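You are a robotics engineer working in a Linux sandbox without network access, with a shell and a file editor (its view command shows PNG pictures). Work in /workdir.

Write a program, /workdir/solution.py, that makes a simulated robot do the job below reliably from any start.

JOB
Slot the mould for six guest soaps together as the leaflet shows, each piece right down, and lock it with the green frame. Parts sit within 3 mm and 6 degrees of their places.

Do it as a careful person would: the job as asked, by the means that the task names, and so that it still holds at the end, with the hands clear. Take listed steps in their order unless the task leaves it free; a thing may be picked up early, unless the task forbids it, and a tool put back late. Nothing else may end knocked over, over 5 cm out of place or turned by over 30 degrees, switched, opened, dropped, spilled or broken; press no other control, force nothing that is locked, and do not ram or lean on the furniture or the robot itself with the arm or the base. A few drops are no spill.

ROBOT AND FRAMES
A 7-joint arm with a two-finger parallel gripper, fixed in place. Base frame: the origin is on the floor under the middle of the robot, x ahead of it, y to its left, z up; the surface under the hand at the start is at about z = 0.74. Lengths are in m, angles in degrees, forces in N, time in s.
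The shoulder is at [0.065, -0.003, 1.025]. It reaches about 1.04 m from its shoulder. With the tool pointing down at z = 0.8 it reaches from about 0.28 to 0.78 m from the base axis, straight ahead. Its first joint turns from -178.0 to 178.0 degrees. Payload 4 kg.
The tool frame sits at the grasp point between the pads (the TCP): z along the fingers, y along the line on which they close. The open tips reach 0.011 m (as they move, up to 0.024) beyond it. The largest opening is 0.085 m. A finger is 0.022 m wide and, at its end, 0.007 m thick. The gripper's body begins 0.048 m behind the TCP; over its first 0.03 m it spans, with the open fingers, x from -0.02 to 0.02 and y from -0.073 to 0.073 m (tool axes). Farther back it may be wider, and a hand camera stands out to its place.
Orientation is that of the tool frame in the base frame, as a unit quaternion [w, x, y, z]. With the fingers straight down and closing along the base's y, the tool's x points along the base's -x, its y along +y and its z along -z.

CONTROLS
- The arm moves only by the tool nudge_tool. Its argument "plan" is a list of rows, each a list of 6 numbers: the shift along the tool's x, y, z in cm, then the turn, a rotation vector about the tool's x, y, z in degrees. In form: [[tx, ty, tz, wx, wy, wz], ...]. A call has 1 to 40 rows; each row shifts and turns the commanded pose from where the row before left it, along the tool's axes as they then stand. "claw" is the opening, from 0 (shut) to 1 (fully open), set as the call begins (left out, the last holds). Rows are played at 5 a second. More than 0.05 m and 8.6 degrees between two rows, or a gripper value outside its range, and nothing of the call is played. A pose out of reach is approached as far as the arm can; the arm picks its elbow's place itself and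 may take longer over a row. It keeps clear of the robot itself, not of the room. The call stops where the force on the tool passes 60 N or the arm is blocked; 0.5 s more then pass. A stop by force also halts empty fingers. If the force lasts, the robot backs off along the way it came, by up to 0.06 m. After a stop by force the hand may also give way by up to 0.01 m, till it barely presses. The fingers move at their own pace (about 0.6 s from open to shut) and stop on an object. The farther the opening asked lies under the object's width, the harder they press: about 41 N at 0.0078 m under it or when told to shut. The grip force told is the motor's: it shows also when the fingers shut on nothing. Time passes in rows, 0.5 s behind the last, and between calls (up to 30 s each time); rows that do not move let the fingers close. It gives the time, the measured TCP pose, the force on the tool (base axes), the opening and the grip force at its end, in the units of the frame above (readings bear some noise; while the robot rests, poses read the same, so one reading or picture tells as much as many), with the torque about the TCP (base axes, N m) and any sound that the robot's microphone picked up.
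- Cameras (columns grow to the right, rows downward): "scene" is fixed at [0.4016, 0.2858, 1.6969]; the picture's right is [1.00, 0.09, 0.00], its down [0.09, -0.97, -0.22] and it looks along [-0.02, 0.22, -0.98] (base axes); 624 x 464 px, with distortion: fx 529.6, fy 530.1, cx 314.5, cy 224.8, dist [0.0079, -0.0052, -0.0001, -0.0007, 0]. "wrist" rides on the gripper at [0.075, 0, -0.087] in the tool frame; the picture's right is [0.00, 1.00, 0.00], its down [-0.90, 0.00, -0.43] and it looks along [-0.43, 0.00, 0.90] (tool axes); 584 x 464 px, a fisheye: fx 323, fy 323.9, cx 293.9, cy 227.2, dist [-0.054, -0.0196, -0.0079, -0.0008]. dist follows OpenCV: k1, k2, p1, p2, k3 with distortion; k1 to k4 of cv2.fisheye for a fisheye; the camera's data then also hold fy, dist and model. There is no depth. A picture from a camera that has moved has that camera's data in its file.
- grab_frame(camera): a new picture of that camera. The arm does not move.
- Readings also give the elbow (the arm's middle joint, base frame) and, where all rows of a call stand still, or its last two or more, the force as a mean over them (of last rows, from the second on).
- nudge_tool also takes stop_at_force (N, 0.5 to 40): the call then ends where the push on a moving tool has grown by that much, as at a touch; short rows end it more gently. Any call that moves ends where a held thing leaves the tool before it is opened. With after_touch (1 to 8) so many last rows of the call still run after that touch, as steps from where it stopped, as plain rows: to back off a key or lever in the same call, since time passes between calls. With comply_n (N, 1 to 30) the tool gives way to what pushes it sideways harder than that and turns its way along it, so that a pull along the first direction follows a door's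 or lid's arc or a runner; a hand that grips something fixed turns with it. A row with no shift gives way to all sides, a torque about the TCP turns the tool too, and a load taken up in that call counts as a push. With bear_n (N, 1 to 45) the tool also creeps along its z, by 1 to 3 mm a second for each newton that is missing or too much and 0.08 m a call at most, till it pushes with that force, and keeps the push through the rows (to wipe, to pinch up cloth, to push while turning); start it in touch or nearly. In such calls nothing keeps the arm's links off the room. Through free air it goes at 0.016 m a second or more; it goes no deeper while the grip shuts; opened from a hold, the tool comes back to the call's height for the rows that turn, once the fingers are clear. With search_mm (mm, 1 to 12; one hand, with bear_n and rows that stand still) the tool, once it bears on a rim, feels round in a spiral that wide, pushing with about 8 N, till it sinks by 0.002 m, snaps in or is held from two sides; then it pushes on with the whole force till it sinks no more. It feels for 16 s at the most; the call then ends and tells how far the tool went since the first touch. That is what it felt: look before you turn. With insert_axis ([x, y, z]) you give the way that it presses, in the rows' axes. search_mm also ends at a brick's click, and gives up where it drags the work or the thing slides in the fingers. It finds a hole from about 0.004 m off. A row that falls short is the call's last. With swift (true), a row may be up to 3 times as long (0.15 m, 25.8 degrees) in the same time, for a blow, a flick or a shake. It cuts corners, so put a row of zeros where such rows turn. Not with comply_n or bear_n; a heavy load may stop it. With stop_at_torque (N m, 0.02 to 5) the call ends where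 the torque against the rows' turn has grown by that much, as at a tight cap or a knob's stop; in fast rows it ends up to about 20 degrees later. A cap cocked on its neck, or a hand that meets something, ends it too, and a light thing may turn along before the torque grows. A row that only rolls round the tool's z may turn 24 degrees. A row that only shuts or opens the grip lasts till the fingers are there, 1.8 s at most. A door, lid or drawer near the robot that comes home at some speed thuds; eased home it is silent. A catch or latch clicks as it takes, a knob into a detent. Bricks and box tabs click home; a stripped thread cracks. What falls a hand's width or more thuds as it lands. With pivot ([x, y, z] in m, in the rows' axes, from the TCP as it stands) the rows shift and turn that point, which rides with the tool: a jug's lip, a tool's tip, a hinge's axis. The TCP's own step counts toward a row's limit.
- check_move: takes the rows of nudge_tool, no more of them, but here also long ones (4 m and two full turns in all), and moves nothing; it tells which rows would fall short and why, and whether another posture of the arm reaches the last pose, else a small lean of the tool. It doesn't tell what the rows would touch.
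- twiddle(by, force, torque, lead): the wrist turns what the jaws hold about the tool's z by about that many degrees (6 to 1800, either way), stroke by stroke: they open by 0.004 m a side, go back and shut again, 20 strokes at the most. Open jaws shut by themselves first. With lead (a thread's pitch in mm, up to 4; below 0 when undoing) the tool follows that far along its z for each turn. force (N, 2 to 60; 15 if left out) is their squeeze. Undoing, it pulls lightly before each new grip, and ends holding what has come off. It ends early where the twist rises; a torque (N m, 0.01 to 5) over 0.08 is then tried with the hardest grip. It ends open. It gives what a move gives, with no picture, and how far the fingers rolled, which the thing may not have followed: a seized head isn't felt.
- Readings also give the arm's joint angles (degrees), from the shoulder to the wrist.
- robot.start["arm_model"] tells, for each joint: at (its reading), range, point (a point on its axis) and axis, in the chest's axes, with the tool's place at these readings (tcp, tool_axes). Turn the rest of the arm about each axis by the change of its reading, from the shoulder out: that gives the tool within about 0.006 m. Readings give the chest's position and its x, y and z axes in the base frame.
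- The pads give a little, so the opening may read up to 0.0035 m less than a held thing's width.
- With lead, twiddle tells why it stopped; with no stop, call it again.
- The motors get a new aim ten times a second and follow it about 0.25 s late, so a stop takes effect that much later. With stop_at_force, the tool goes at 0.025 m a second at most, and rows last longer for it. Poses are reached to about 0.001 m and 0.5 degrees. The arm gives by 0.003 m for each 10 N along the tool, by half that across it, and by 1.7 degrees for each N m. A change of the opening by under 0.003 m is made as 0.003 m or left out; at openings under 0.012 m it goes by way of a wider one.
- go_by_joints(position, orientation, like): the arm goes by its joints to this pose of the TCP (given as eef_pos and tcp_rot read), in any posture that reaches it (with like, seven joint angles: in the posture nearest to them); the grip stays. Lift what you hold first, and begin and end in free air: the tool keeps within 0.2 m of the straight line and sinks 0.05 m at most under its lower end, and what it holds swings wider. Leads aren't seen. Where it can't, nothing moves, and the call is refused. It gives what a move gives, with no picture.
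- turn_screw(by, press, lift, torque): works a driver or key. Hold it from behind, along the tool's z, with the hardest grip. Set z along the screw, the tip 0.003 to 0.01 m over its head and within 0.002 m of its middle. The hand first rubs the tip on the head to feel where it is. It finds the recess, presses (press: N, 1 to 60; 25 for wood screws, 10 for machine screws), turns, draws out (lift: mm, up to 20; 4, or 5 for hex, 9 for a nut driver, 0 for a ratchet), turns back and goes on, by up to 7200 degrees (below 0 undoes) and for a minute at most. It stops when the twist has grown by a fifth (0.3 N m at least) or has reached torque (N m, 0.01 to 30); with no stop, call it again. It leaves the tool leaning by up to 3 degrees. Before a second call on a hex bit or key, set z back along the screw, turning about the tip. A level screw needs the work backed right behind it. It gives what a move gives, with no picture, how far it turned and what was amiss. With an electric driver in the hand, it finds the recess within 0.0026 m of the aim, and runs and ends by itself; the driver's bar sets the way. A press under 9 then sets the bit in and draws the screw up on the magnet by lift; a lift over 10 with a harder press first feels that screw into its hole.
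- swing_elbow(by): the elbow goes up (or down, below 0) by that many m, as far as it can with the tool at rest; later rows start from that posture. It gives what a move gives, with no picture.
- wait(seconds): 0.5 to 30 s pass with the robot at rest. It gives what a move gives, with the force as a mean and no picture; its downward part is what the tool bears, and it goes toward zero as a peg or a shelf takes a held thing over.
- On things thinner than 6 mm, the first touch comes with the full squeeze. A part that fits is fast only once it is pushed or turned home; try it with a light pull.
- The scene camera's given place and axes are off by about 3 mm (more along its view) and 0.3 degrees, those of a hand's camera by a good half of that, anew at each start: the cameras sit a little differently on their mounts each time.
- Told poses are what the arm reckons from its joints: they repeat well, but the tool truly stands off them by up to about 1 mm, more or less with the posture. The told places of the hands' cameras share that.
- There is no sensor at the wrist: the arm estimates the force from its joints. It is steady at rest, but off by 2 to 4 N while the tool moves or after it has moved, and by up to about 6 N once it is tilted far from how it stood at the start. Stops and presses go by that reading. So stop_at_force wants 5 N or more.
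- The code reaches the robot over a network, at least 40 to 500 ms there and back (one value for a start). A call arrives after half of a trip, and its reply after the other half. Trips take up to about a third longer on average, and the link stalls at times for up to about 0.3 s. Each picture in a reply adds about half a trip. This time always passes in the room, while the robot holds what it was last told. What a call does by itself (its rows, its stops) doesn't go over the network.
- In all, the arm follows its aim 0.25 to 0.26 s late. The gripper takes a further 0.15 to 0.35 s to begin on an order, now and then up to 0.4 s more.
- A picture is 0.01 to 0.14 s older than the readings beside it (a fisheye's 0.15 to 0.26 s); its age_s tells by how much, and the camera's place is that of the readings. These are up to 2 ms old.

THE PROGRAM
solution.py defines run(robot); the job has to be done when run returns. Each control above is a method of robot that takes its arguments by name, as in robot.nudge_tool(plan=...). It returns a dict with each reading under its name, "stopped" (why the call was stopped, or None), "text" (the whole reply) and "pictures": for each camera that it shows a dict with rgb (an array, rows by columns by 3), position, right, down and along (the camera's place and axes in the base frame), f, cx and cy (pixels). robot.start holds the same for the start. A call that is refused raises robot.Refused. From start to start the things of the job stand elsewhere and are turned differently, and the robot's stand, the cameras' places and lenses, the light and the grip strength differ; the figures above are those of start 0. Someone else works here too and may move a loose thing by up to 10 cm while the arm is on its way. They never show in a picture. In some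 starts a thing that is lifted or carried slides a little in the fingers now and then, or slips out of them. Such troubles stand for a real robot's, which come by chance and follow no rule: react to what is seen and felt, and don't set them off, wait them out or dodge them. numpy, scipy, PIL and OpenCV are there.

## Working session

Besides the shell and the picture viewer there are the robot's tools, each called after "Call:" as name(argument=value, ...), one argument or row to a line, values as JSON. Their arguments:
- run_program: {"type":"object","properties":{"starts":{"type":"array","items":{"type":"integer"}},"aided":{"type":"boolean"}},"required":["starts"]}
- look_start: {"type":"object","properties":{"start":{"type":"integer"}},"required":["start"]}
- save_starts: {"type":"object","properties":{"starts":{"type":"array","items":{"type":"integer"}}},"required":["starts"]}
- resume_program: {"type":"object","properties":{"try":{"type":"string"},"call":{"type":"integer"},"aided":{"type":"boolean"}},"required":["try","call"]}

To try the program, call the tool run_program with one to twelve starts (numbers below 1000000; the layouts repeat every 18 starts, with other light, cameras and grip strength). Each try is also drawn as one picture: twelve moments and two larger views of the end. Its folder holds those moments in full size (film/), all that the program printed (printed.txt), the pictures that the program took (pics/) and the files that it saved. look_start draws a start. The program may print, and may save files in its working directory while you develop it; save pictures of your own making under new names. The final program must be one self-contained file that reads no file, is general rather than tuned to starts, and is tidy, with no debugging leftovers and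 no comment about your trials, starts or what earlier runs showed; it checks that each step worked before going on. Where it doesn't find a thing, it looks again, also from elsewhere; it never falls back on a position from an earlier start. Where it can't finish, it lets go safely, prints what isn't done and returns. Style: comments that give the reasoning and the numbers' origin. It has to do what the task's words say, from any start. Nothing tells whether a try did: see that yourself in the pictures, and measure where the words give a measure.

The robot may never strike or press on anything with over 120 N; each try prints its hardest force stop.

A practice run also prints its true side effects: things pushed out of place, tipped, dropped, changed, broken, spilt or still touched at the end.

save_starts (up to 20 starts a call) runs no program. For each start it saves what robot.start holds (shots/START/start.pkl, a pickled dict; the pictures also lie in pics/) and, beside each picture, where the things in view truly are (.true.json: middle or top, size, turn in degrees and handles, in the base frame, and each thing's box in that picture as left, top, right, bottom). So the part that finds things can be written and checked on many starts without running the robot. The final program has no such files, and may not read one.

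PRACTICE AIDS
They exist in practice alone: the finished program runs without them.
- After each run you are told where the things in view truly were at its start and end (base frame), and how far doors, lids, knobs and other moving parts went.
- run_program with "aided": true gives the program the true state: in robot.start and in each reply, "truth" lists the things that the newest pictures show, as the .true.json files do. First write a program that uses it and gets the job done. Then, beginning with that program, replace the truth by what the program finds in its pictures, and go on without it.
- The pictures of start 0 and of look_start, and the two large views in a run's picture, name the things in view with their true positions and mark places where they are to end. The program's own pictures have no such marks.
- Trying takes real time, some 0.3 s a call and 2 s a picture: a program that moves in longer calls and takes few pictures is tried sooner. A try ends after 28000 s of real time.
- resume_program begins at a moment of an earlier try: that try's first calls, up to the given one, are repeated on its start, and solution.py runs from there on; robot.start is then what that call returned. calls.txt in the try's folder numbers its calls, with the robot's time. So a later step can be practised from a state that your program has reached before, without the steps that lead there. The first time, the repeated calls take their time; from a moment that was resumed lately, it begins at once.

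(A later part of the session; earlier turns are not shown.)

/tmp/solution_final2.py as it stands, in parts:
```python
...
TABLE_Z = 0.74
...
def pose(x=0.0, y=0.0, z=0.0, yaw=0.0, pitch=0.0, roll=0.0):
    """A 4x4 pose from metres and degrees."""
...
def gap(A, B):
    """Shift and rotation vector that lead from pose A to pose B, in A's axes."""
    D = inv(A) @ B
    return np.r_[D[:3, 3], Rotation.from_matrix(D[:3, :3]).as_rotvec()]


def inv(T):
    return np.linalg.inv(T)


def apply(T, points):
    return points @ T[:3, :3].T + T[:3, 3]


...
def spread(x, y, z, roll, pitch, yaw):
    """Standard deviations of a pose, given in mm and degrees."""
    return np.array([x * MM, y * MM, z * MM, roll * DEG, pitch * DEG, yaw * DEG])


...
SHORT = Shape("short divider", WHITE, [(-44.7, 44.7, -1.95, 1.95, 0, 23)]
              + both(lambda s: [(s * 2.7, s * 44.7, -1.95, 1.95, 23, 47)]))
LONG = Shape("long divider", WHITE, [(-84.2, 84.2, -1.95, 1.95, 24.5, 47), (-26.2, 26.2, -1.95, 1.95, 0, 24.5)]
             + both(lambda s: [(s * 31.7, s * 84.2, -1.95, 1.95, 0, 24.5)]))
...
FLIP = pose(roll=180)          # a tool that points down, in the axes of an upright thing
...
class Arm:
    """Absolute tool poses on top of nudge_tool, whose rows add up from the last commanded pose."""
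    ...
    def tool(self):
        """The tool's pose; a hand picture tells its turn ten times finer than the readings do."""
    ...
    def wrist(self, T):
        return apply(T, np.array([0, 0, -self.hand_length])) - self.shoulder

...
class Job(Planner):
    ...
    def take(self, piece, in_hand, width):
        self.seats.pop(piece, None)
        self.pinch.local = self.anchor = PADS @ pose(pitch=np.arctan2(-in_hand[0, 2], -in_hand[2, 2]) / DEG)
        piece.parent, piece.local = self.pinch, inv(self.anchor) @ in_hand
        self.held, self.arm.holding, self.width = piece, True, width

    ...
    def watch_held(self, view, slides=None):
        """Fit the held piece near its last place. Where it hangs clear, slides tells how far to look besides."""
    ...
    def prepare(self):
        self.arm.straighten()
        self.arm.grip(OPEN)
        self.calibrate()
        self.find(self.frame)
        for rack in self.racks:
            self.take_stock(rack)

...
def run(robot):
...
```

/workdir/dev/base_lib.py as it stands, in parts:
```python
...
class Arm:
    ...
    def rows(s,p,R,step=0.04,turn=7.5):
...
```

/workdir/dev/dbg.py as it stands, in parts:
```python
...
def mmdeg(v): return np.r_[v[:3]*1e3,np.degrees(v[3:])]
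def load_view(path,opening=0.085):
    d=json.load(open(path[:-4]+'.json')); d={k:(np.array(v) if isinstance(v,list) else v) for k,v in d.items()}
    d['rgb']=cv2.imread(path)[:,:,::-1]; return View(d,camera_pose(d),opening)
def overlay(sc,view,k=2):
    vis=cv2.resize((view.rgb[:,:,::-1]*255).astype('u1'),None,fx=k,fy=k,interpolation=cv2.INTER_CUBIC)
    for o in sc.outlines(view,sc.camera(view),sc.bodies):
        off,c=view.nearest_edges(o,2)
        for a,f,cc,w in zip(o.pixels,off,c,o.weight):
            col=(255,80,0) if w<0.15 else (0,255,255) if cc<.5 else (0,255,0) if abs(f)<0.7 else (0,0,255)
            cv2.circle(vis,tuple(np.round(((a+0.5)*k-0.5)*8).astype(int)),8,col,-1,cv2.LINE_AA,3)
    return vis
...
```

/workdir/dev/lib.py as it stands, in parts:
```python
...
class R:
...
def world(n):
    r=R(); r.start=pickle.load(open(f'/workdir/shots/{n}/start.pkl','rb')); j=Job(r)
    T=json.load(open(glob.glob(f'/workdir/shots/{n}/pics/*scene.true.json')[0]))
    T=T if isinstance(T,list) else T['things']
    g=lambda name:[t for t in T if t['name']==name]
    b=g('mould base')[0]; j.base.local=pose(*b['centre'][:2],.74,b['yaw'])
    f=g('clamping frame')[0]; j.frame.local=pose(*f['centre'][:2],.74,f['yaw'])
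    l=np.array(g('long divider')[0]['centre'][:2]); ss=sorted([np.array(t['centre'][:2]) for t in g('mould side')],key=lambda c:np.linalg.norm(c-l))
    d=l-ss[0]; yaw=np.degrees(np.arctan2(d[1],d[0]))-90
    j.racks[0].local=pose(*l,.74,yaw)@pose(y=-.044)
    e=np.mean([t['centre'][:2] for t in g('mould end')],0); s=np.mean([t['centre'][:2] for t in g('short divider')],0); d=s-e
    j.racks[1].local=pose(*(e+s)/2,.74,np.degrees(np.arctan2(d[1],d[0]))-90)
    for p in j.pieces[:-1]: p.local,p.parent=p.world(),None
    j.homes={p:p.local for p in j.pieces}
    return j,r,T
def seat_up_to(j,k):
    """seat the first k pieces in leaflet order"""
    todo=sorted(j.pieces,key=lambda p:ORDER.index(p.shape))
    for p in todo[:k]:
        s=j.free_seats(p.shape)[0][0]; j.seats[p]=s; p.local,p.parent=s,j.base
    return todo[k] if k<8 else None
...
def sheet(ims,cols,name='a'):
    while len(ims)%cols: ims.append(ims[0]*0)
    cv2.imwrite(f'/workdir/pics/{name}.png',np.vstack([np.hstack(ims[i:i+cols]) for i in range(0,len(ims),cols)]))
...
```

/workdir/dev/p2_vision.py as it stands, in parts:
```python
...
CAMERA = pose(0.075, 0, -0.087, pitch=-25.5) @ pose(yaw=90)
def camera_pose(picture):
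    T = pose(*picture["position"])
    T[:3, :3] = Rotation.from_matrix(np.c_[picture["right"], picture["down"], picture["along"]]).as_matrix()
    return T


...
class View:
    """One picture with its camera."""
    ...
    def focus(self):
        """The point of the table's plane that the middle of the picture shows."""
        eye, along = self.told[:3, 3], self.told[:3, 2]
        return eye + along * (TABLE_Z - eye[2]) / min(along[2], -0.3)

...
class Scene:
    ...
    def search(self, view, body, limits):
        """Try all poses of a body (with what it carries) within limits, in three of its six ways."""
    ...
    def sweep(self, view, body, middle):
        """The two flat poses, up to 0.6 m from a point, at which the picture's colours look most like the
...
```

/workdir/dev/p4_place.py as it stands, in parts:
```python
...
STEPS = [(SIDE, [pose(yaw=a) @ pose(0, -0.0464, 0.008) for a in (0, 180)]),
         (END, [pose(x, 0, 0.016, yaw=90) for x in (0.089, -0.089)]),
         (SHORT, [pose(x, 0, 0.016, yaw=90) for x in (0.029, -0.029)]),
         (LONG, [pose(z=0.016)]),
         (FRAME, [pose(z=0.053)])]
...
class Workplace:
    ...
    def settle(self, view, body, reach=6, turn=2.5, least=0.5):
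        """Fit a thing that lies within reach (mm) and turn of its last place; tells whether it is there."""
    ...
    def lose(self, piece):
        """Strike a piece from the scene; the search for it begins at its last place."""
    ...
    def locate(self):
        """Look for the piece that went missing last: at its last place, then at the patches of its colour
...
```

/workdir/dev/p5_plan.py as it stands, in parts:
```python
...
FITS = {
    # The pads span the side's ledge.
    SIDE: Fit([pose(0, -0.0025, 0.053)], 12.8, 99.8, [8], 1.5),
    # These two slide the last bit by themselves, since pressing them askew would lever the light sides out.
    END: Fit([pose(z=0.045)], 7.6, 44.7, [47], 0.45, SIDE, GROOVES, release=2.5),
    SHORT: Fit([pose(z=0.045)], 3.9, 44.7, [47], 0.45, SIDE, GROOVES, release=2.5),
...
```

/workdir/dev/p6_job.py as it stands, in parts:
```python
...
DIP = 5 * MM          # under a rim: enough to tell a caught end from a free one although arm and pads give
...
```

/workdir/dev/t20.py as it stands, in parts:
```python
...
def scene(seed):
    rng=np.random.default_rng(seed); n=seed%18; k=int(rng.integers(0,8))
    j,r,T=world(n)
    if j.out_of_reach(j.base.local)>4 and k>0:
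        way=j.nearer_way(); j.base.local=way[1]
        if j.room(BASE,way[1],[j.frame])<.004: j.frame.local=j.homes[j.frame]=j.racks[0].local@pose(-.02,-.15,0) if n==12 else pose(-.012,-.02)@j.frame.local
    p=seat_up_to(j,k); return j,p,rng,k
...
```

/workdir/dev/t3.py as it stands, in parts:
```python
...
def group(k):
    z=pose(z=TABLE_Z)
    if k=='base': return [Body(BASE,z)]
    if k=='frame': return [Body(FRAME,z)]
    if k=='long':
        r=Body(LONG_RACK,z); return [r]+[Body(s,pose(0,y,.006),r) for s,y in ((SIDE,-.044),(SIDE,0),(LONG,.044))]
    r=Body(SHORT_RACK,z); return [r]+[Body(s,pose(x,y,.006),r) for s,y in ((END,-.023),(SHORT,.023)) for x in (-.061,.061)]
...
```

```bash
cd /tmp/scratch; cat > /workdir/dev/t45.py <<'E'
exec(open('/workdir/dev/lib.py').read())
from multiprocessing import Pool
cv2.setNumThreads(1)
snap=lambda *a:None; say=lambda *a:None
def fake(run):
    """a job whose arm answers each look with the recorded picture that was taken nearest to its goal"""
    n=int(run.split('start')[1]); truth,r,_=world(n%18); j=Job(r); P=[]; S=[]
    for f in sorted(glob.glob(f'/workdir/runs/{run}/pics/*.json'))[2:]:
        if 'scene' in f: S.append(f[:-4]+'png'); continue
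        T=camera_pose(json.load(open(f)))@inv(CAMERA)
        if T[2,3]<.85: break
        P.append((T,f[:-4]+'png'))
    j.used=[]
    def travel(goal,**k): j.goal=goal; return True
    def look(camera='wrist'):
        f=S[0] if camera=='scene' else min(P,key=lambda p:np.linalg.norm(gap(p[0],j.goal)*[1,1,1,.1,.1,.1]))[1]
        j.used.append(os.path.basename(f)[:3]); return load_view(f,.026)
    j.arm.look,j.arm.travel=look,travel; j.arm.grip=j.arm.straighten=lambda *a,**k:True
    return j,truth
def opening(run):
    j,truth=fake(run); t=time.time(); j.prepare()
    err=[min((apply(inv(q.local),p.local[:3,3])*1e3 for q in truth.pieces if q.shape is p.shape),key=np.linalg.norm)[:2] for p in j.pieces]
    return run,' '.join(j.used),'worst piece',np.abs(err).max(0),'%.0f s'%(time.time()-t)
def later(run):
    """sweep + settle for the half-built mould in the audit pictures and in the last scene picture"""
    j,truth=fake(run); j.prepare(); out=[]
    fs=[f for f in sorted(glob.glob(f'/workdir/runs/{run}/pics/*wrist.json')) if abs((camera_pose(json.load(open(f)))@inv(CAMERA))[2,3]-.89)<.002]
    if len(fs)<8: return run,len(fs)
    for k,f in ((2,fs[1]),(4,fs[3]),(6,fs[5]),(8,fs[-1])):
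        j.seats={}; seat_up_to(j,k); v=load_view(f[:-4]+'png',.026); c=j.scene.sweep(v,j.base,np.r_[v.tool[:2,3],TABLE_Z]); j.base.local=c[0][1]
        ok=j.settle(v,j.base,reach=14,turn=5); out.append('k%d %.2f %s %s'%(k,c[0][0],ok,mmdeg(gap(c[0][1],j.base.local))[[0,1,5]].round(0)))
    d=json.load(open(f'/workdir/runs/{run}/pics/000_scene.json')); d['rgb']=cv2.imread(sorted(glob.glob(f'/workdir/runs/{run}/film/*.png'))[-1])[:,:,::-1]
    v=View(d,camera_pose(d),.026); c=j.scene.sweep(v,j.base,v.focus()); out.append('scene %.2f %s'%(c[0][0],mmdeg(gap(c[0][1],j.base.local))[[0,1,5]].round(0)))
    return run,' | '.join(out)
if __name__=='__main__':
    runs=[os.path.basename(d) for d in sorted(glob.glob('/workdir/runs/03[5-9]*')) if os.path.isdir(d+'/pics')]
    for fn in (opening,later):
        for x in Pool(2).map(fn,runs): print(*x)
E
time python3 /workdir/dev/t45.py
```

```text
035_start1019 005 009 013 017 021 005 027 005 041 041 005 047 047 worst piece [0.94 1.46] 15 s
035_start1020 005 009 013 017 021 005 027 005 033 033 005 044 042 worst piece [0.39 1.43] 14 s
035_start1024 004 008 012 016 020 004 026 004 047 047 004 053 055 worst piece [1.1  1.19] 12 s
035_start1025 004 008 012 016 020 004 026 004 069 069 004 075 075 worst piece [1.62 2.03] 12 s
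036_start1009 005 009 013 017 021 005 027 005 033 033 005 044 044 worst piece [1.2  1.17] 12 s
036_start1010 005 009 013 017 021 005 027 005 041 039 005 050 048 worst piece [0.9 1. ] 12 s
036_start1011 005 042 053 057 061 005 067 005 106 106 005 114 114 worst piece [1.04 2.21] 12 s
036_start1037 004 008 012 016 020 004 026 004 044 044 004 053 053 worst piece [1.19 1.1 ] 12 s
035_start1019 k2 0.47 True [ 3.  0. -3.] | k4 0.32 True [-2. -2. -3.] | k6 0.31 True [-4.  0. -2.] | k8 0.31 True [-5. -1. -3.] | scene 0.19 [  48.  -31. -177.]
035_start1020 k2 0.46 True [3. 1. 0.] | k4 0.31 True [-1.  1.  0.] | k6 0.37 True [-2. -1.  0.] | k8 0.34 True [ 5. -1.  0.] | scene 0.10 [ -30. -488. -120.]
035_start1024 k2 0.45 True [ 0. -0.  1.] | k4 0.33 True [3. 2. 1.] | k6 0.32 True [-3.  2.  1.] | k8 0.34 True [-3.  1.  1.] | scene 0.23 [ -35.   45. -179.]
035_start1025 k2 0.43 True [-1. -0. -0.] | k4 0.34 True [ 2. -1. -0.] | k6 0.33 True [-3. -1. -0.] | k8 0.36 True [ 5. -1. -0.] | scene 0.27 [-92.  45.  -0.]
036_start1009 k2 0.45 True [-1. -2.  2.] | k4 0.31 True [ 2. -0.  2.] | k6 0.31 True [-3. -1.  2.] | k8 0.31 True [4. 1. 2.] | scene 0.19 [  47.   19. -178.]
036_start1010 k2 0.41 True [-4. -1.  3.] | k4 0.29 True [3. 4. 3.] | k6 0.28 True [-4.  3. -3.] | k8 0.31 True [4. 0. 3.] | scene 0.21 [-29.  43.   3.]
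036_start1011 4
036_start1037 k2 0.47 True [ 1.  0. -2.] | k4 0.32 True [ 2.  1. -2.] | k6 0.32 True [-3.  1. -2.] | k8 0.33 True [-2.  0. -2.] | scene 0.19 [  38.  -35. -176.]
real	2m41.529s
user	5m4.782s
sys	0m2.551s
```

```bash
cd /tmp/scratch; cat > /workdir/dev/t46.py <<'E'
exec(open('/workdir/dev/lib.py').read())
run=sys.argv[1]; n=int(run.split('start')[1]); truth,r,_=world(n%18)
times=[float(l.split()[1]) for l in open(f'/workdir/runs/{run}/calls.txt') if 'grab_frame' in l]
fs=sorted(glob.glob(f'/workdir/runs/{run}/pics/*.json'))[2:]
B=pose(*map(float,sys.argv[2:4]),.74,float(sys.argv[4]))
for t,f in zip(times,fs):
    if 'wrist' in f and t>float(sys.argv[5]):
        T=inv(B)@camera_pose(json.load(open(f)))@inv(CAMERA)@FLIP; e=Rotation.from_matrix(T[:3,:3]).as_euler('ZYX',degrees=True)
        print(os.path.basename(f)[:3],'%5.0f'%t,(T[:3,3]*1e3).round(1),e.round(1))
E
python3 /workdir/dev/t46.py 036_start1009 0.535 0.466 -40 440; sed -n 130,215p /workdir/dev/p6_job.py; grep -n "FITS = " -B12 -A14 /workdir/dev/p5_plan.py
```

```text
294   450 [ -0.2   0.5 134.7] [ 0.3 14.9  0.1]
297   455 [  1.4   0.9 116.1] [ 0.2 18.  -0.3]
300   460 [  1.6   0.3 105.9] [-0.1 17.9  0.3]
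304   466 [  1.5   0.1 101.4] [ 0.3 14.8 -0.1]
308   473 [ 0.6  0.4 79.6] [ 0.3 14.8 -0.1]
312   479 [  0.4   0.6 126. ] [ 0.3 14.8 -0. ]
315   483 [  1.6   0.4 115.9] [ 0.3 17.8 -0. ]
318   488 [  2.2  -0.2 107.5] [ 0.3 17.8 -0. ]
321   493 [  1.2   0.4 126.7] [ 0.3 17.8 -0. ]
324   497 [  0.9   0.7 116.1] [ 0.4 18.1  0.3]
327   502 [  0.9   0.8 105. ] [ 0.3 17.8 -0.1]
332   508 [  1.5   0.6 103.2] [ 0.3 14.9 -0.1]
336   515 [ 0.8 -0.1 79.6] [ 0.3 14.9 -0.1]
339   520 [  0.8   0.2 126.4] [ 0.2 15.2 -0.3]
342   525 [  1.7   1.1 116.8] [ 0.4 17.9  0.2]
346   530 [  1.4   0.5 106.4] [ 0.3 17.9  0.1]
350   536 [  1.4   0.9 101.2] [ 0.2 14.6 -0.3]
354   542 [ 1.1  0.8 79.5] [ 0.3 15.3 -0.1]
357   548 [  0.8   0.9 125.9] [ 0.3 15.3 -0.1]
360   553 [  1.6   0.5 116. ] [ 0.7 18.1  0. ]
363   558 [  1.2   0.3 106.4] [ 0.7 18.1  0. ]
368   564 [  1.4   0.6 101.6] [ 0.5 14.6 -0.4]
372   570 [ 0.7 -1.2 79.7] [ 0.5 14.9  0. ]
375   576 [  0.7  -1.2 127.3] [ 0.5 14.9  0. ]
378   580 [  1.2   0.4 116.8] [ 0.5 18.  -0.2]
381   585 [  1.   -0.1 108.2] [ 0.5 18.  -0.2]
385   590 [  1.   -0.2 127. ] [ 0.5 18.  -0.2]
388   594 [  1.1  -1.2 116.6] [ 0.5 18.  -0.2]
391   599 [  1.5  -1.6 107.5] [ 0.5 18.  -0.2]
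395   605 [  1.7  -1.7 101.5] [ 0.7 14.7  0.2]
399   612 [ 1.9 -1.  79.6] [ 0.6 15.1 -0.1]
402   617 [  2.1  -1.4 127.1] [ 0.6 15.1 -0.1]
406   622 [  1.9  -2.1 116.2] [ 0.6 18.1  0.1]
409   626 [  1.9  -2.1 108. ] [ 0.7 18.1  0.1]
413   632 [  1.9  -2.3 103.7] [ 0.4 14.8  0.2]
417   639 [ 0.9 -1.7 80.1] [-0.1 14.9 -0. ]
420   645 [  1.   -1.9 127.2] [-0.1 14.9 -0. ]
423   649 [  2.3  -2.2 116.6] [ 0.  17.6  0.2]
427   654 [  2.5  -2.3 107.6] [-0.  18.1 -0.1]
430   659 [  2.2  -2.4 127.1] [-0.  18.  -0.1]
433   663 [  1.5  -0.6 115.9] [-0.  18.1 -0.1]
436   668 [  1.8  -0.4 105.4] [-0.  18.  -0.1]
440   674 [  1.9  -0.5 101.3] [-0.  14.9  0. ]
444   681 [ 1.8  0.1 79.8] [-0.1 15.2 -0.2]
447   687 [  1.8   0.2 126.7] [-0.1 15.2 -0.2]
451   691 [  1.8  -1.  133.7] [-0.1 15.3 -0.2]
454   696 [  2.7  -1.2 116.4] [ 0.1 17.8 -0. ]
457   701 [  2.5  -0.7 106.2] [ 0.1 17.9 -0. ]
461   706 [  2.1  -0.4 101. ] [ 0.2 14.8  0.1]
465   713 [ 1.7  0.  79.3] [ 0.2 15.1 -0.2]
469   720 [ 1.7  0.3 61.9] [ 0.5 14.9  0. ]
474   726 [ 12.6   0.2 101.8] [ 0.5 14.9 -0.1]
477   731 [ 12.8 -60.2 150. ] [ 0.5 14.9 -0.1]
480   738 [  53.5 -187.1   77.2] [74.9 -0.1  0.2]
487   752 [105.7   0.9 125.1] [90.1  0.3 -0.3]
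490   757 [108.8   0.4 107. ] [90.2  0.5  2.4]
493   762 [108.3   0.6  99.1] [90.2  1.2  2.4]
498   767 [105.3   0.8  99.5] [90.5  1.6  0.2]
502   773 [105.3   1.1  94.5] [90.5  1.2  0.2]
506   779 [105.2   1.2 137.2] [90.5  1.2  0.2]
509   783 [ 45.5   1.2 150.4] [90.5  1.2  0.2]
            pinch.local, piece.local = pinch.local @ inv(twist(slid)), twist(slid) @ piece.local
        if slid[2] > 2.5 * MM:
            report(piece, f"has slid by {slid[2] / MM:.0f} mm in the fingers")

    def set_down(self, place, opening=OPEN):
        """Lower the held piece to a place and let go; if it is caught on a rack's rail, try a little aside."""
        piece = self.held
        if not self.arm.reach_round(raised(place @ inv(self.in_hand), 0.04)):
            raise Unfinished(f"a {piece.shape.name} could not be carried back")
        if place[2, 2] > 0.9:
            view = self.arm.look()
            self.watch_held(view, spread(5, 0, 14, 0, 8, 0))
            snap(self, view, "set down")  #DBG
        for across, turn in ((0, 0), (0.8, 0), (-0.8, 0), (0, 0.6), (0, -0.6), (1.6, 0), (-1.6, 0), (0, 0)):
            goal = place @ pose(y=across * MM, yaw=turn) @ inv(self.in_hand)
            self.arm.move(raised(goal, 0.018), step=0.008, stop_at_force=10)
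            self.arm.trim()
            self.arm.move(raised(goal, -MM), step=0.003, stop_at_force=6)
            say("   set down", across, turn, mmdeg(gap(goal, self.arm.tool)), "%.1f" % ((self.arm.tool[2, 3] - goal[2, 3]) * 1e3), self.arm.reading["wrist_force"])  #DBG
            # The rails are 12 mm high.
            if self.arm.tool[2, 3] < goal[2, 3] + 6 * MM:
                break
        self.unhand()
        self.let_go(opening)

    def unhand(self):
        """The held piece is about to leave the hand, or has left it: a look will have to tell where it is."""
        self.lose(self.held)
        self.held, self.arm.holding = None, False

    def put_back(self):
        say("PUT BACK")  #DBG
        self.set_down(min((self.homes[self.held] @ pose(yaw=turn) for turn in (0, 180)),
                          key=lambda place: self.strain(raised(place @ inv(self.in_hand), 0.04))))

    # ------------------------------------------------------------ putting things right

    def stand_up(self, side):
        """Set a tipped side upright by shutting the fingers on it where it should stand."""
        report(side, "has tipped and is set upright")
        hold = self.easiest_hold(side)
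        self.arm.travel(raised(self.base.local @ self.seats[side] @ hold, 0.04), claw=0.5)
        if self.spot(self.arm.look(), side) and self.tipped(side):
            if self.arm.move(self.base.local @ self.seats[side] @ hold, step=0.005, stop_at_force=10):
                self.arm.grip(0)
                side.local = self.seats[side]
            self.let_go()
            self.settle(self.arm.look(), self.base)

    def take_out(self):
        """Undo the latest step, which stands in the way of an earlier one."""
        piece = max(self.seats, key=lambda p: ORDER.index(p.shape))
        report(piece, "is in the way and is taken out again")
        if self.pick(piece, self.easiest_hold(piece)):
            self.arm.move(raised(self.arm.aim, 0.03), step=0.008)
            self.put_back()

    def rescue(self, piece, avoid=()):
        """Take a stray one step back towards its home; tells whether there was a way to."""
        grasp, place = self.way_back(piece, list(avoid), self.misses)
        if grasp is None:
            return False
        say("RESCUE", piece.shape.name, "opening %.0f cost %.1f" % (grasp.opening * 1e3, grasp.cost), "tilt %.0f" % angle((piece.local @ grasp.entry)[:3, 2], [0, 0, -1]), "to", place[:3, 3].round(3).tolist(), "up %.2f" % place[2, 2], "clock", self.arm.reading["clock"])  #DBG
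        if self.arm.reach_round(piece.local @ grasp.entry @ pose(z=-0.035), claw=claw(grasp.opening)):
            view = self.arm.look()
            before = piece.local  #DBG
            self.scene.fit([view], {piece: spread(0.7, 0.7, 0.7, 0.3, 0.3, 0.3)}, radii=(4, 3, 2, 1.5))
            say("   before grasp %.2f" % self.scene.match(view, [piece], (0, 2)), mmdeg(gap(before, piece.local)))  #DBG
            snap(self, view, "grasp")  #DBG
            self.arm.move(piece.local @ grasp.entry @ pose(z=-0.027))
            self.arm.trim()
            self.arm.move(piece.local @ grasp.entry, step=0.003, stop_at_force=8)
            say("   at grasp", mmdeg(gap(piece.local @ grasp.entry, self.arm.tool)), self.arm.reading["wrist_force"])  #DBG
            snap(self, self.arm.look(), "entry")  #DBG
            if within(piece.local @ grasp.entry, self.arm.tool, spread(5, 5, 5, 5, 5, 5)):
                shut = piece.local @ grasp.shut
                self.arm.move(shut, step=0.003, stop_at_force=8)
                self.arm.grip(0)
                say("   width %.4f" % self.arm.opening, self.arm.reading["wrist_force"])  #DBG
                self.take(piece, inv(grasp.squared), grasp.width)
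                lifted = self.arm.move(raised(shut, 0.04), step=0.005, stop_at_force=20)
                say("   lifted", lifted, "width %.4f" % self.arm.opening)  #DBG
                snap(self, self.arm.look(), "lifted")  #DBG
                # A side is 5 mm thinner below its ledge, and the pads give by up to 3.5 mm.
                if lifted and -9 * MM < self.arm.opening - grasp.width < 3 * MM:
                    self.set_down(place, grasp.opening)
14-    to bring one end clear; guide and marks: the parts that receive it, and where; lean: the hand's best
15-    lean; release: the height at which it is let go; leeway: how exactly it sits between the pads.
16-    """
17-
18-    def __init__(self, grips, thickness, half, rims, lead, guide=None, marks=(), lean=0, release=-1.5,
19-                 leeway=spread(0.25, 0.7, 1.2, 0.05, 0.3, 0.3)):
20-        self.grips, self.guide, self.lean, self.leeway = grips, guide, lean, leeway
21-        self.thickness, self.half, self.lead, self.release = np.multiply([thickness, half, lead, release], MM)
22-        self.rims, self.marks = np.multiply(rims, MM), np.multiply(marks, MM)
23-
24-
25-GROOVES = [(44.7, 0, 47), (-44.7, 0, 47)]
26:FITS = {
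27-    # The pads span the side's ledge.
28-    SIDE: Fit([pose(0, -0.0025, 0.053)], 12.8, 99.8, [8], 1.5),
29-    # These two slide the last bit by themselves, since pressing them askew would lever the light sides out.
30-    END: Fit([pose(z=0.045)], 7.6, 44.7, [47], 0.45, SIDE, GROOVES, release=2.5),
31-    SHORT: Fit([pose(z=0.045)], 3.9, 44.7, [47], 0.45, SIDE, GROOVES, release=2.5),
32-    # With the hand leaning, its camera sees past the long divider to the slots under it.
33-    LONG: Fit([pose(z=0.045)], 3.9, 84.2, [47, 23], 1.2, SHORT, [(29, 0, 35), (-29, 0, 35)], lean=15),
34-    # Held by a tab, so high that the inner finger stays above the mould's end. It fits round the mould,
35-    # so it is shifted the other way.
36-    FRAME: Fit([pose(s * 0.1059, 0, 0.037, yaw=90) for s in (1, -1)], 9.6, 101.1, [10], -1.2, SIDE,
37-               [(x, y, 10) for x in (100, -100) for y in (50, -50)], leeway=spread(1.5, 0.7, 2, 2, 2, 0.7)),
38-}
39-
40-
```

```bash
cd /workdir; grep -n "entered" -B3 -A6 dev/p6_job.py | sed -n 1,40p; grep -h "stage" runs/0{17,18,19,20,21,22,27,28,29,30}*/printed.txt | sed 's/.*stage/stage/' | grep "^stage 2" | cut -c1-200 | head -60
```

```text
355-            say("PECK", piece.shape.name, n, fails, offset * 1e3)  #DBG
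356-            ends = ends_seen()
357-            # At rest, the force reading wanders by about 2 N from one small move to the next.
358:            entered = free and self.arm.upthrust < upthrust + 2.8 and (ends[:, 2] < np.add(after, 0.45 * DIP)).all()
359:            if entered and n == 1 and fit.guide is SIDE and piece is not self.frame:
360-                # An end that missed its groove is not caught: it pushes the light side out by the 2.15 mm
361-                # that it should reach into the groove, and would tip it further down.
362-                self.arm.move(tool_at((rim - 0.012,) * 2), step=0.003, stop_at_force=8)
363-                ends_seen()
364-                say("      pushed", (self.drift(piece, seat)[:, 0] - rest) * [1e3, -1e3])  #DBG
365:                entered = ((self.drift(piece, seat)[:, 0] - rest) * [1, -1]).max() < 1.2 * MM
366:            if entered:
367-                n += 1
368-                continue
369-            say("   FAILED", free, "%.1f" % (self.arm.upthrust - upthrust))  #DBG
370-            if fails[n] == 0:
371-                sense[n] = -np.sign(ends[entering, 1].mean())
372-            fails[n], n = fails[n] + 1, 0
```

```bash
cd /tmp/scratch; cat > /workdir/dev/t47.py <<'E'
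exec(open('/workdir/dev/t45.py').read().split("if __name__")[0])
run='036_start1009'; j,truth=fake(run); j.prepare(); V=lambda n,o=.003:load_view(f'/workdir/runs/{run}/pics/{n:03d}_wrist.png',o)
j.base.local=pose(.535,.466,j.base.local[2,3],-40); piece=seat_up_to(j,6); seat=STEPS[3][1][0]
v=V(294); hold=inv(j.base.local@seat@pose(z=.135-.016-.045))@v.tool; hold[:3,3]=FITS[LONG].grips[0][:3,3]
j.take(piece,inv(hold),.003); tips=np.array([[.0842,0,0],[-.0842,0,0]]); ims=[]
for n in (294,297,300,304,308,312,324,327,332,336,339,354,372,399,417,444,447,465,469):
    v=V(n); clear=n in (294,312,339,447); j.watch_held(v,spread(3,0,12,0,3,0) if clear else None); ok=j.settle(v,j.base,reach=4,turn=1.5,least=.2)
    ends=apply(inv(j.base.local@seat)@piece.world(v.tool),tips)-tips
    print(n,ok,(ends*1e3).round(1).tolist(),'shorts',[mmdeg(gap(j.seats[p],p.local))[[0,1,3]].round(1).tolist() for p in j.seats if p.shape is SHORT],'base',(j.base.local[:2,3]*1e3).round(1))
    if n in (308,465): ims.append(overlay(j.scene,v,2)[100:800,200:1000])
sheet(ims,2)
E
python3 /workdir/dev/t47.py
```

```text
294 True [[-0.2, 1.2, 76.2], [-0.2, 1.3, 76.3]] shorts [[0.1, 0.2, 0.6], [0.1, 0.1, 0.4]] base [534.2 465.3]
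297 True [[-1.2, 0.9, 53.3], [-0.9, 0.6, 62.4]] shorts [[0.1, 0.1, 0.2], [0.1, 0.1, 0.2]] base [534.8 465.6]
300 True [[-1.1, 0.4, 42.7], [-0.8, 1.5, 52.2]] shorts [[0.2, 0.4, 0.5], [0.2, 0.1, 0.0]] base [534.7 465.3]
304 True [[1.3, 0.5, 43.8], [1.3, 0.1, 44.3]] shorts [[0.3, 0.4, 0.3], [0.3, 0.2, -0.3]] base [534.8 465.4]
308 True [[0.4, 0.9, 20.9], [0.4, 0.7, 20.6]] shorts [[0.6, 0.1, 0.5], [0.3, 0.2, -0.1]] base [534.7 465.2]
The long divider has slid by 3 mm in the fingers.
312 True [[0.3, 1.0, 65.2], [0.3, 0.7, 64.2]] shorts [[0.6, -0.0, 0.3], [0.4, 0.4, 0.1]] base [534.5 465.6]
324 True [[-2.1, 1.0, 50.7], [-1.8, 0.7, 59.4]] shorts [[0.5, 0.0, 0.3], [0.4, 0.3, 0.3]] base [534.9 465.7]
327 True [[-2.3, 1.3, 38.8], [-2.1, 0.9, 47.3]] shorts [[0.7, 0.2, 0.4], [0.5, 0.3, 0.1]] base [534.8 465.3]
332 True [[1.2, 1.2, 42.0], [1.2, 0.7, 41.3]] shorts [[0.7, 0.3, 0.4], [0.5, 0.4, 0.1]] base [534.5 465.4]
336 True [[0.2, 0.5, 18.6], [0.2, 0.4, 17.9]] shorts [[0.7, 0.1, 0.4], [0.5, 0.3, 0.1]] base [534.6 465.1]
339 True [[0.1, 0.6, 64.9], [0.1, 0.5, 65.2]] shorts [[0.7, 0.1, -0.1], [0.5, 0.3, 0.1]] base [534.5 465.2]
354 True [[0.2, 1.3, 18.8], [0.2, 1.2, 19.9]] shorts [[1.0, 0.1, 0.4], [0.6, 0.2, -0.0]] base [534.6 465.2]
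372 True [[0.1, -0.2, 18.4], [0.1, -0.9, 17.8]] shorts [[1.0, 0.1, 0.5], [0.6, 0.1, 0.0]] base [534.6 465. ]
399 True [[0.9, -0.0, 17.9], [0.9, -0.9, 18.0]] shorts [[1.0, -0.1, 0.4], [0.6, 0.0, 0.0]] base [534.8 464.9]
417 True [[0.0, -1.3, 18.9], [0.0, -0.3, 18.1]] shorts [[0.8, -0.0, 0.3], [0.5, 0.1, 0.2]] base [534.6 464.7]
444 True [[0.5, 0.4, 19.0], [0.5, 1.4, 20.1]] shorts [[0.7, -0.2, 0.2], [0.6, -0.0, 0.1]] base [534.7 464.5]
447 True [[0.7, 0.3, 65.3], [0.7, 1.2, 65.5]] shorts [[0.6, -0.1, 0.2], [0.6, 0.0, -0.0]] base [534.7 464.9]
465 True [[0.5, 0.3, 17.6], [0.5, 0.7, 17.6]] shorts [[0.7, -0.3, 0.1], [0.6, 0.1, -0.2]] base [535.  464.7]
469 True [[0.5, 1.1, 2.8], [0.5, 0.5, 4.0]] shorts [[0.4, -0.4, 0.2], [0.7, 0.1, 0.0]] base [535.1 464.9]
```

View /workdir/pics/a.png

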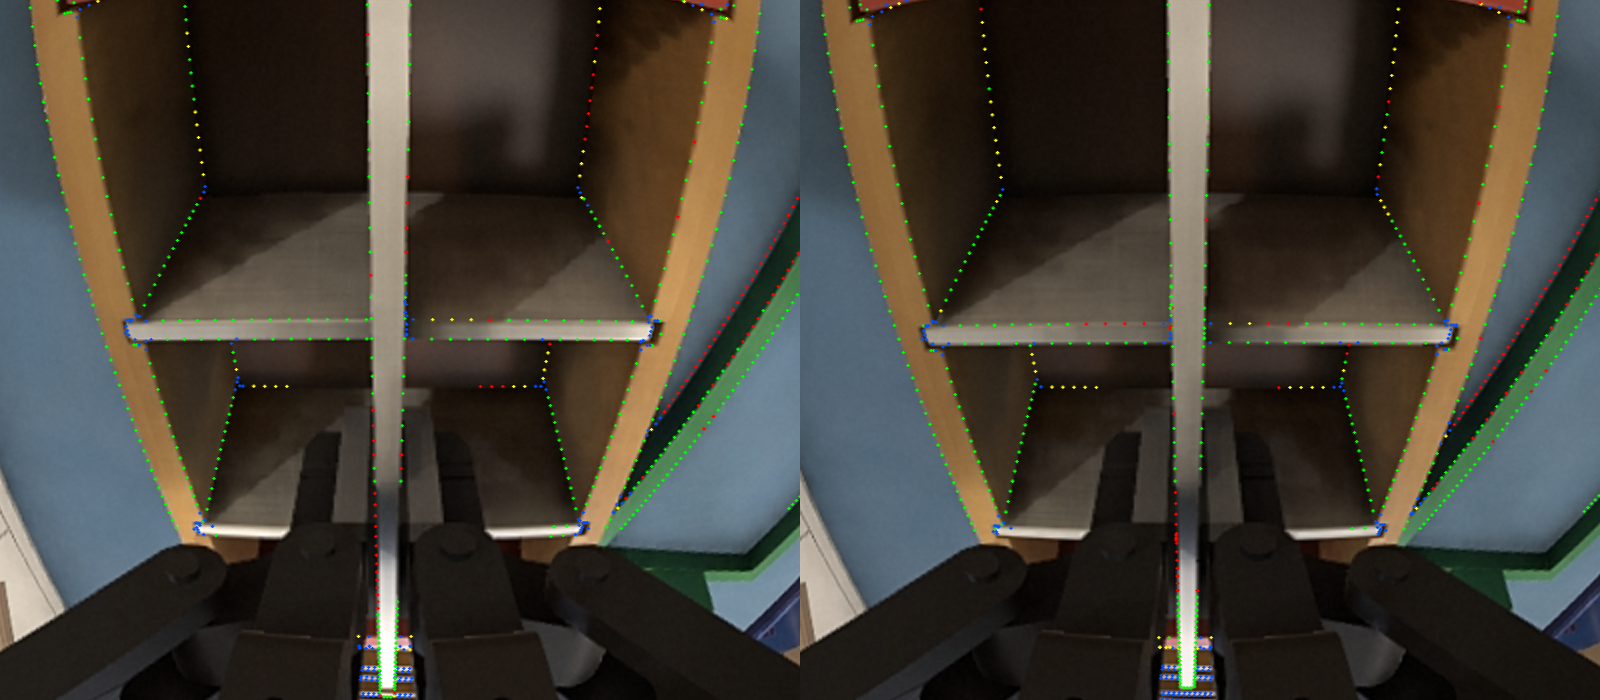

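```bash
cd /workdir; python3 - <<'E'
import glob,re,collections
C=collections.Counter()
for f in sorted(glob.glob('runs/0[12]*/printed.txt')+glob.glob('runs/03[0-2]*/printed.txt')):
    if f<'runs/016': continue
    L=open(f).read().split('\n')
    for i,l in enumerate(L):
        m=re.search(r'PECK (side|end|short divider|long divider|frame) (\d)',l)
        if m:
            nxt=[]
            for k in L[i+1:i+14]:
                if 'PECK' in k: break
                nxt.append(k)
            fail=[k for k in nxt if 'FAILED' in k]
            C[m.group(1),m.group(2),bool(fail)]+=1
            if fail: print(f[5:-12],m.group(1),m.group(2),fail[0][fail[0].index('FAILED'):],'|',[re.sub(r'\s+',' ',k[k.index('ends'):])[:110] for k in nxt if 'ends' in k][:1])
for k in sorted(C): print(k,C[k])
E
```

```text
016_start2 end 1 FAILED  short | []
016_start2 end 1 FAILED  short | []
016_start2 end 0 FAILED caught  | []
016_start2 end 0 FAILED caught  | []
016_start2 end 0 FAILED caught  | []
016_start4 side 0 FAILED caught  | []
016_start4 side 1 FAILED caught  | []
016_start4 side 0 FAILED caught  | []
016_start4 side 0 FAILED caught  | []
016_start4 end 1 FAILED  short | []
016_start4 end 1 FAILED  short | []
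016_start4 end 0 FAILED caught  | []
016_start4 end 1 FAILED  short | []
016_start4 end 1 FAILED  short | []
016_start4 end 0 FAILED caught  | []
016_start4 end 0 FAILED caught  | []
016_start4 end 0 FAILED caught  | []
016_start4 end 1 FAILED  short | []
016_start4 end 1 FAILED  short | []
016_start4 end 0 FAILED caught  | []
016_start4 end 0 FAILED caught  | []
016_start4 end 0 FAILED caught  | []
016_start4 end 1 FAILED  short | []
016_start4 end 1 FAILED  short | []
016_start4 end 1 FAILED  short | []
016_start4 end 1 FAILED  short | []
016_start4 end 1 FAILED  short | []
016_start4 end 1 FAILED  short | []
016_start4 end 1 FAILED  short | []
016_start4 end 1 FAILED  short | []
016_start4 end 1 FAILED  short | []
016_start4 end 1 FAILED  short | []
016_start4 end 1 FAILED  short | []
016_start4 end 1 FAILED  short | []
016_start4 end 1 FAILED  short | []
016_start4 end 1 FAILED  short | []
016_start5 side 0 FAILED caught  | []
016_start5 end 1 FAILED  short | []
016_start5 end 1 FAILED  short | []
016_start5 end 1 FAILED  short | []
016_start5 end 1 FAILED  short | []
016_start5 end 1 FAILED  short | []
016_start5 end 1 FAILED caught short | []
016_start5 end 1 FAILED  short | []
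016_start5 end 1 FAILED  short | []
016_start5 end 1 FAILED  short | []
016_start5 end 1 FAILED  short | []
016_start5 end 1 FAILED  short | []
016_start5 end 1 FAILED  short | []
016_start6 end 0 FAILED caught  | []
016_start6 end 0 FAILED caught  | []
016_start6 end 0 FAILED caught  | []
016_start6 end 0 FAILED  short | []
016_start6 end 0 FAILED caught  | []
016_start6 end 1 FAILED  short | []
016_start6 end 1 FAILED  short | []
016_start6 end 1 FAILED  short | []
016_start6 end 1 FAILED  short | []
016_start6 end 1 FAILED  short | []
016_start6 end 1 FAILED  short | []
016_start6 end 1 FAILED  short | []
016_start6 end 1 FAILED  short | []
016_start6 end 1 FAILED  short | []
016_start6 end 1 FAILED  short | []
016_start6 end 1 FAILED  short | []
016_start6 end 1 FAILED  short | []
016_start6 end 1 FAILED  short | []
016_start6 end 1 FAILED  short | []
016_start6 end 1 FAILED  short | []
016_start6 end 1 FAILED  short | []
016_start6 end 1 FAILED  short | []
016_start6 end 1 FAILED  short | []
016_start6 end 1 FAILED  short | []
018_start12 long divider 1 FAILED | []
018_start12 long divider 0 FAILED | []
021_start26 side 1 FAILED True 0.2 | []
027_start44 side 0 FAILED True 3.2 | []
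027_start48 side 1 FAILED True 3.6 | []
027_start48 side 0 FAILED True 5.5 | []
027_start48 side 0 FAILED True 3.5 | []
030_start17 side 0 FAILED True 3.1 | []
030_start17 long divider 0 FAILED True 2.9 | []
030_start17 long divider 0 FAILED True 4.1 | []
030_start17 long divider 0 FAILED True 3.2 | []
030_start17 long divider 0 FAILED True 3.4 | []
030_start17 long divider 0 FAILED True 2.7 | []
030_start17 long divider 1 FAILED True -1.6 | []
030_start17 long divider 1 FAILED True 0.7 | []
030_start17 long divider 0 FAILED True 2.0 | []
030_start17 long divider 0 FAILED True 4.1 | []
030_start17 long divider 0 FAILED True 6.3 | []
030_start17 long divider 0 FAILED True 5.2 | []
('end', '0', False) 96
('end', '0', True) 15
('end', '1', False) 39
('end', '1', True) 53
('frame', '0', False) 13
('frame', '1', False) 13
('long divider', '0', False) 19
('long divider', '0', True) 10
('long divider', '1', False) 16
('long divider', '1', True) 3
('long divider', '2', False) 16
('short divider', '0', False) 31
('short divider', '1', False) 31
('side', '0', False) 41
('side', '0', True) 8
('side', '1', False) 38
('side', '1', True) 3
```

```bash
cd /workdir; python3 - <<'E'
p='/workdir/dev/p6_job.py'; s=open(p).read()
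a='''            # At rest, the force reading wanders by about 2 N from one small move to the next.
            entered = free and self.arm.upthrust < upthrust + 2.8 and (ends[:, 2] < np.add(after, 0.45 * DIP)).all()
'''
b='''            # At rest, the force reading wanders by about 2 N from one small move to the next. The way down to
            # a second rim is longer, so force and heights are given twice the margin there.
            margin = 2 if n > 1 else 1
            entered = (free and self.arm.upthrust < upthrust + 2.8 * margin
                       and (ends[:, 2] < np.add(after, 0.45 * DIP * margin)).all())
'''
assert a in s; open(p,'w').write(s.replace(a,b))
E
cd /tmp/scratch; cat > /workdir/dev/t48.py <<'E'
exec(open('/workdir/dev/t45.py').read().split("if __name__")[0])
run='036_start1011'; j,truth=fake(run); j.prepare(); seat_up_to(j,4)
P=[(camera_pose(json.load(open(f)))@inv(CAMERA),f[:-4]+'png') for f in sorted(glob.glob(f'/workdir/runs/{run}/pics/*wrist.json')) if int(os.path.basename(f)[:3])>=266]
def look(camera='wrist'):
    f=f'/workdir/runs/{run}/pics/080_scene.png' if camera=='scene' else min(P,key=lambda p:np.linalg.norm(gap(p[0],j.goal)*[1,1,1,.1,.1,.1]))[1]
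    print('<%s>'%f[-13:-4],end=' '); return load_view(f,.026)
j.arm.look=look; say=print
shorts=[p for p in j.pieces if p.shape is SHORT]; p=max(shorts,key=lambda p:p.local[0,3]); true=p.local
p.local=true@pose(y=-.085); j.lose(p); print(j.locate(),mmdeg(gap(true,p.local)),'strays',len(j.strays),'missing',len(j.missing))
E
time python3 /workdir/dev/t48.py | cut -c1-230
```

```text
LOSE short divider
<266_wrist> <270_wrist> <273_wrist>    make out short divider [0.13 0.07 0.13 0.07] at [0.65, 0.271, 0.772] low 6.7 x^ 0.05 y^ 0.15 z^ 0.99 
   patches short divider [0.65 0.27] [[0.702, 0.506], [0.712, 0.203], [0.291, 0.615]]
   make out short divider [0.13 0.07 0.13 0.07 0.97 0.92 0.97 0.92 0.92 0.97 0.92 0.97] at [0.71, 0.209, 0.769] low 5.3 x^ 0.00 y^ -0.00 z^ 1.00 
RECOVERED short divider stock
True [  0.24  -0.07  -0.83   0.18   0.16 179.99] strays 0 missing 0
real	0m16.247s
user	0m19.584s
sys	0m0.280s
```

```bash
cd /tmp/scratch; cat > /workdir/dev/t49.py <<'E'
exec(open('/workdir/dev/lib.py').read())
ims=[]; rows=[]
for n in range(2000,2060):
    s=pickle.load(open(f'/workdir/shots/{n}/start.pkl','rb')); p=s['pictures']['scene']; w=s['pictures']['wrist']
    v=View(p,camera_pose(p),.085); u=View(w,camera_pose(w),.085)
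    im=cv2.resize(np.asarray(p['rgb'])[:,:,::-1],(208,155),interpolation=cv2.INTER_AREA); cv2.putText(im,str(n),(4,16),0,.55,(0,255,255),2); ims.append(im)
    r=R(); r.start=s; a=Arm(r); x,y,_=v.focus()-a.shoulder
    rows.append([*v.cast,v.exposure,*u.cast,u.exposure,*a.shoulder,np.degrees(np.arctan2(y,x)),np.hypot(x,y),cv2.Laplacian(u.rgb[...,1],-1).std()*100,w['f'],w['cx'],w['cy']])
sheet(ims,8); R_=np.array(rows); np.set_printoptions(precision=3); print('cast2 exp cast2 exp shoulder3 bearing dist sharp f cx cy'); print(np.percentile(R_,[0,10,50,90,100],axis=0))
E
python3 /workdir/dev/t49.py
```

```text
cast2 exp cast2 exp shoulder3 bearing dist sharp f cx cy
[[ -0.077  -0.061   0.369  -0.09   -0.079   0.49    0.06   -0.      1.025  22.258   0.428   2.725 323.    293.9   227.2  ]
 [ -0.045  -0.036   0.435  -0.059  -0.048   0.556   0.06   -0.      1.025  29.784   0.478   3.22  323.    293.9   227.2  ]
 [ -0.005   0.004   0.49    0.003  -0.003   0.62    0.06    0.      1.025  42.84    0.549   5.155 323.    293.9   227.2  ]
 [  0.026   0.039   0.557   0.051   0.044   0.679   0.06    0.      1.025  53.781   0.623   8.568 323.    293.9   227.2  ]
 [  0.05    0.059   0.639   0.114   0.07    0.784   0.06    0.      1.025  60.154   0.693  10.948 323.    293.9   227.2  ]]
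```

View /workdir/pics/a.png

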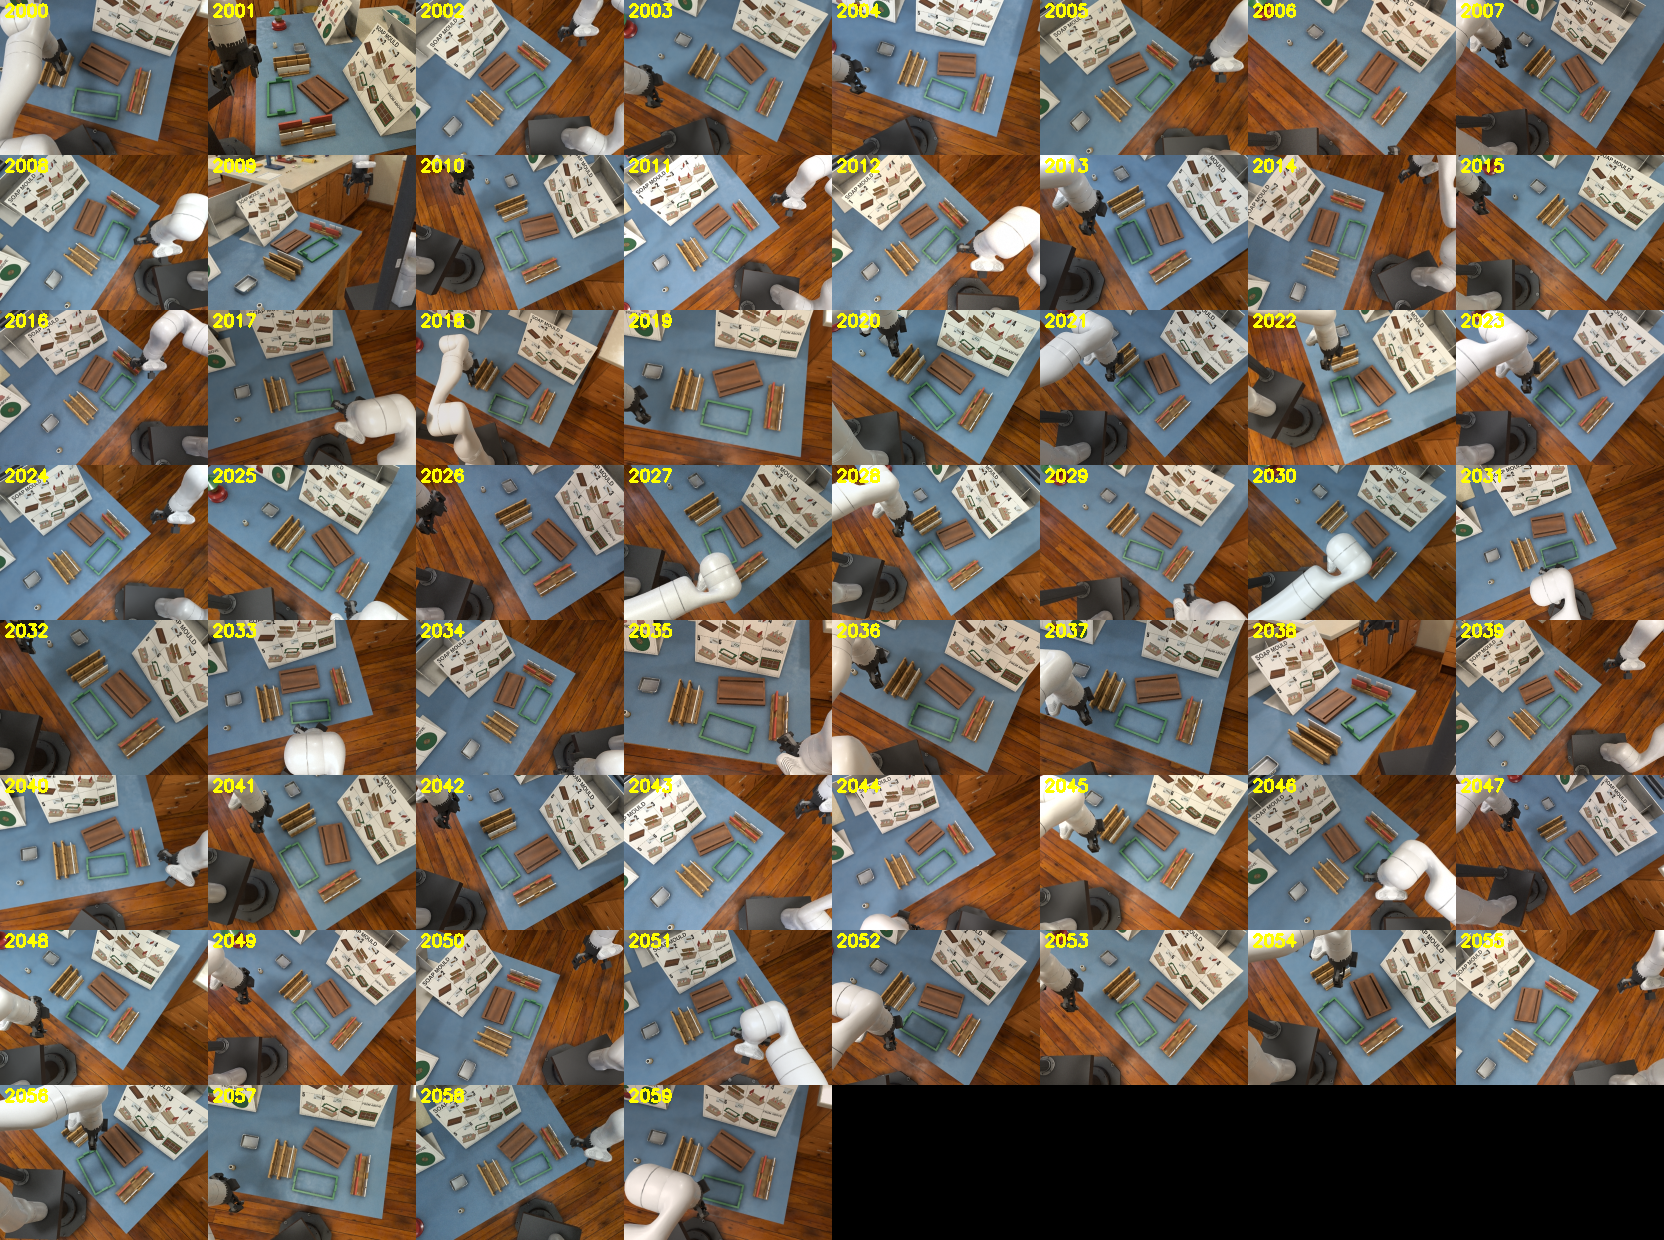

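Call:
save_starts(
  starts=[3000,3018,3036,3054,3072,3090,3108,3126,3144,3162,3180,3198,3216,3234,3252,3270,3288,3306,3324,3342],
)

```text
shots/3000: start.pkl, pics/000_scene.true.json, pics/000_wrist.true.json
shots/3018: start.pkl, pics/000_scene.true.json, pics/000_wrist.true.json
shots/3036: start.pkl, pics/000_scene.true.json, pics/000_wrist.true.json
shots/3054: start.pkl, pics/000_scene.true.json, pics/000_wrist.true.json
shots/3072: start.pkl, pics/000_scene.true.json, pics/000_wrist.true.json
shots/3090: start.pkl, pics/000_scene.true.json, pics/000_wrist.true.json
shots/3108: start.pkl, pics/000_scene.true.json, pics/000_wrist.true.json
shots/3126: start.pkl, pics/000_scene.true.json, pics/000_wrist.true.json
shots/3144: start.pkl, pics/000_scene.true.json, pics/000_wrist.true.json
shots/3162: start.pkl, pics/000_scene.true.json, pics/000_wrist.true.json
shots/3180: start.pkl, pics/000_scene.true.json, pics/000_wrist.true.json
shots/3198: start.pkl, pics/000_scene.true.json, pics/000_wrist.true.json
shots/3216: start.pkl, pics/000_scene.true.json, pics/000_wrist.true.json
shots/3234: start.pkl, pics/000_scene.true.json, pics/000_wrist.true.json
shots/3252: start.pkl, pics/000_scene.true.json, pics/000_wrist.true.json
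shots/3270: start.pkl, pics/000_scene.true.json, pics/000_wrist.true.json
shots/3288: start.pkl, pics/000_scene.true.json, pics/000_wrist.true.json
shots/3306: start.pkl, pics/000_scene.true.json, pics/000_wrist.true.json
shots/3324: start.pkl, pics/000_scene.true.json, pics/000_wrist.true.json
shots/3342: start.pkl, pics/000_scene.true.json, pics/000_wrist.true.json
```

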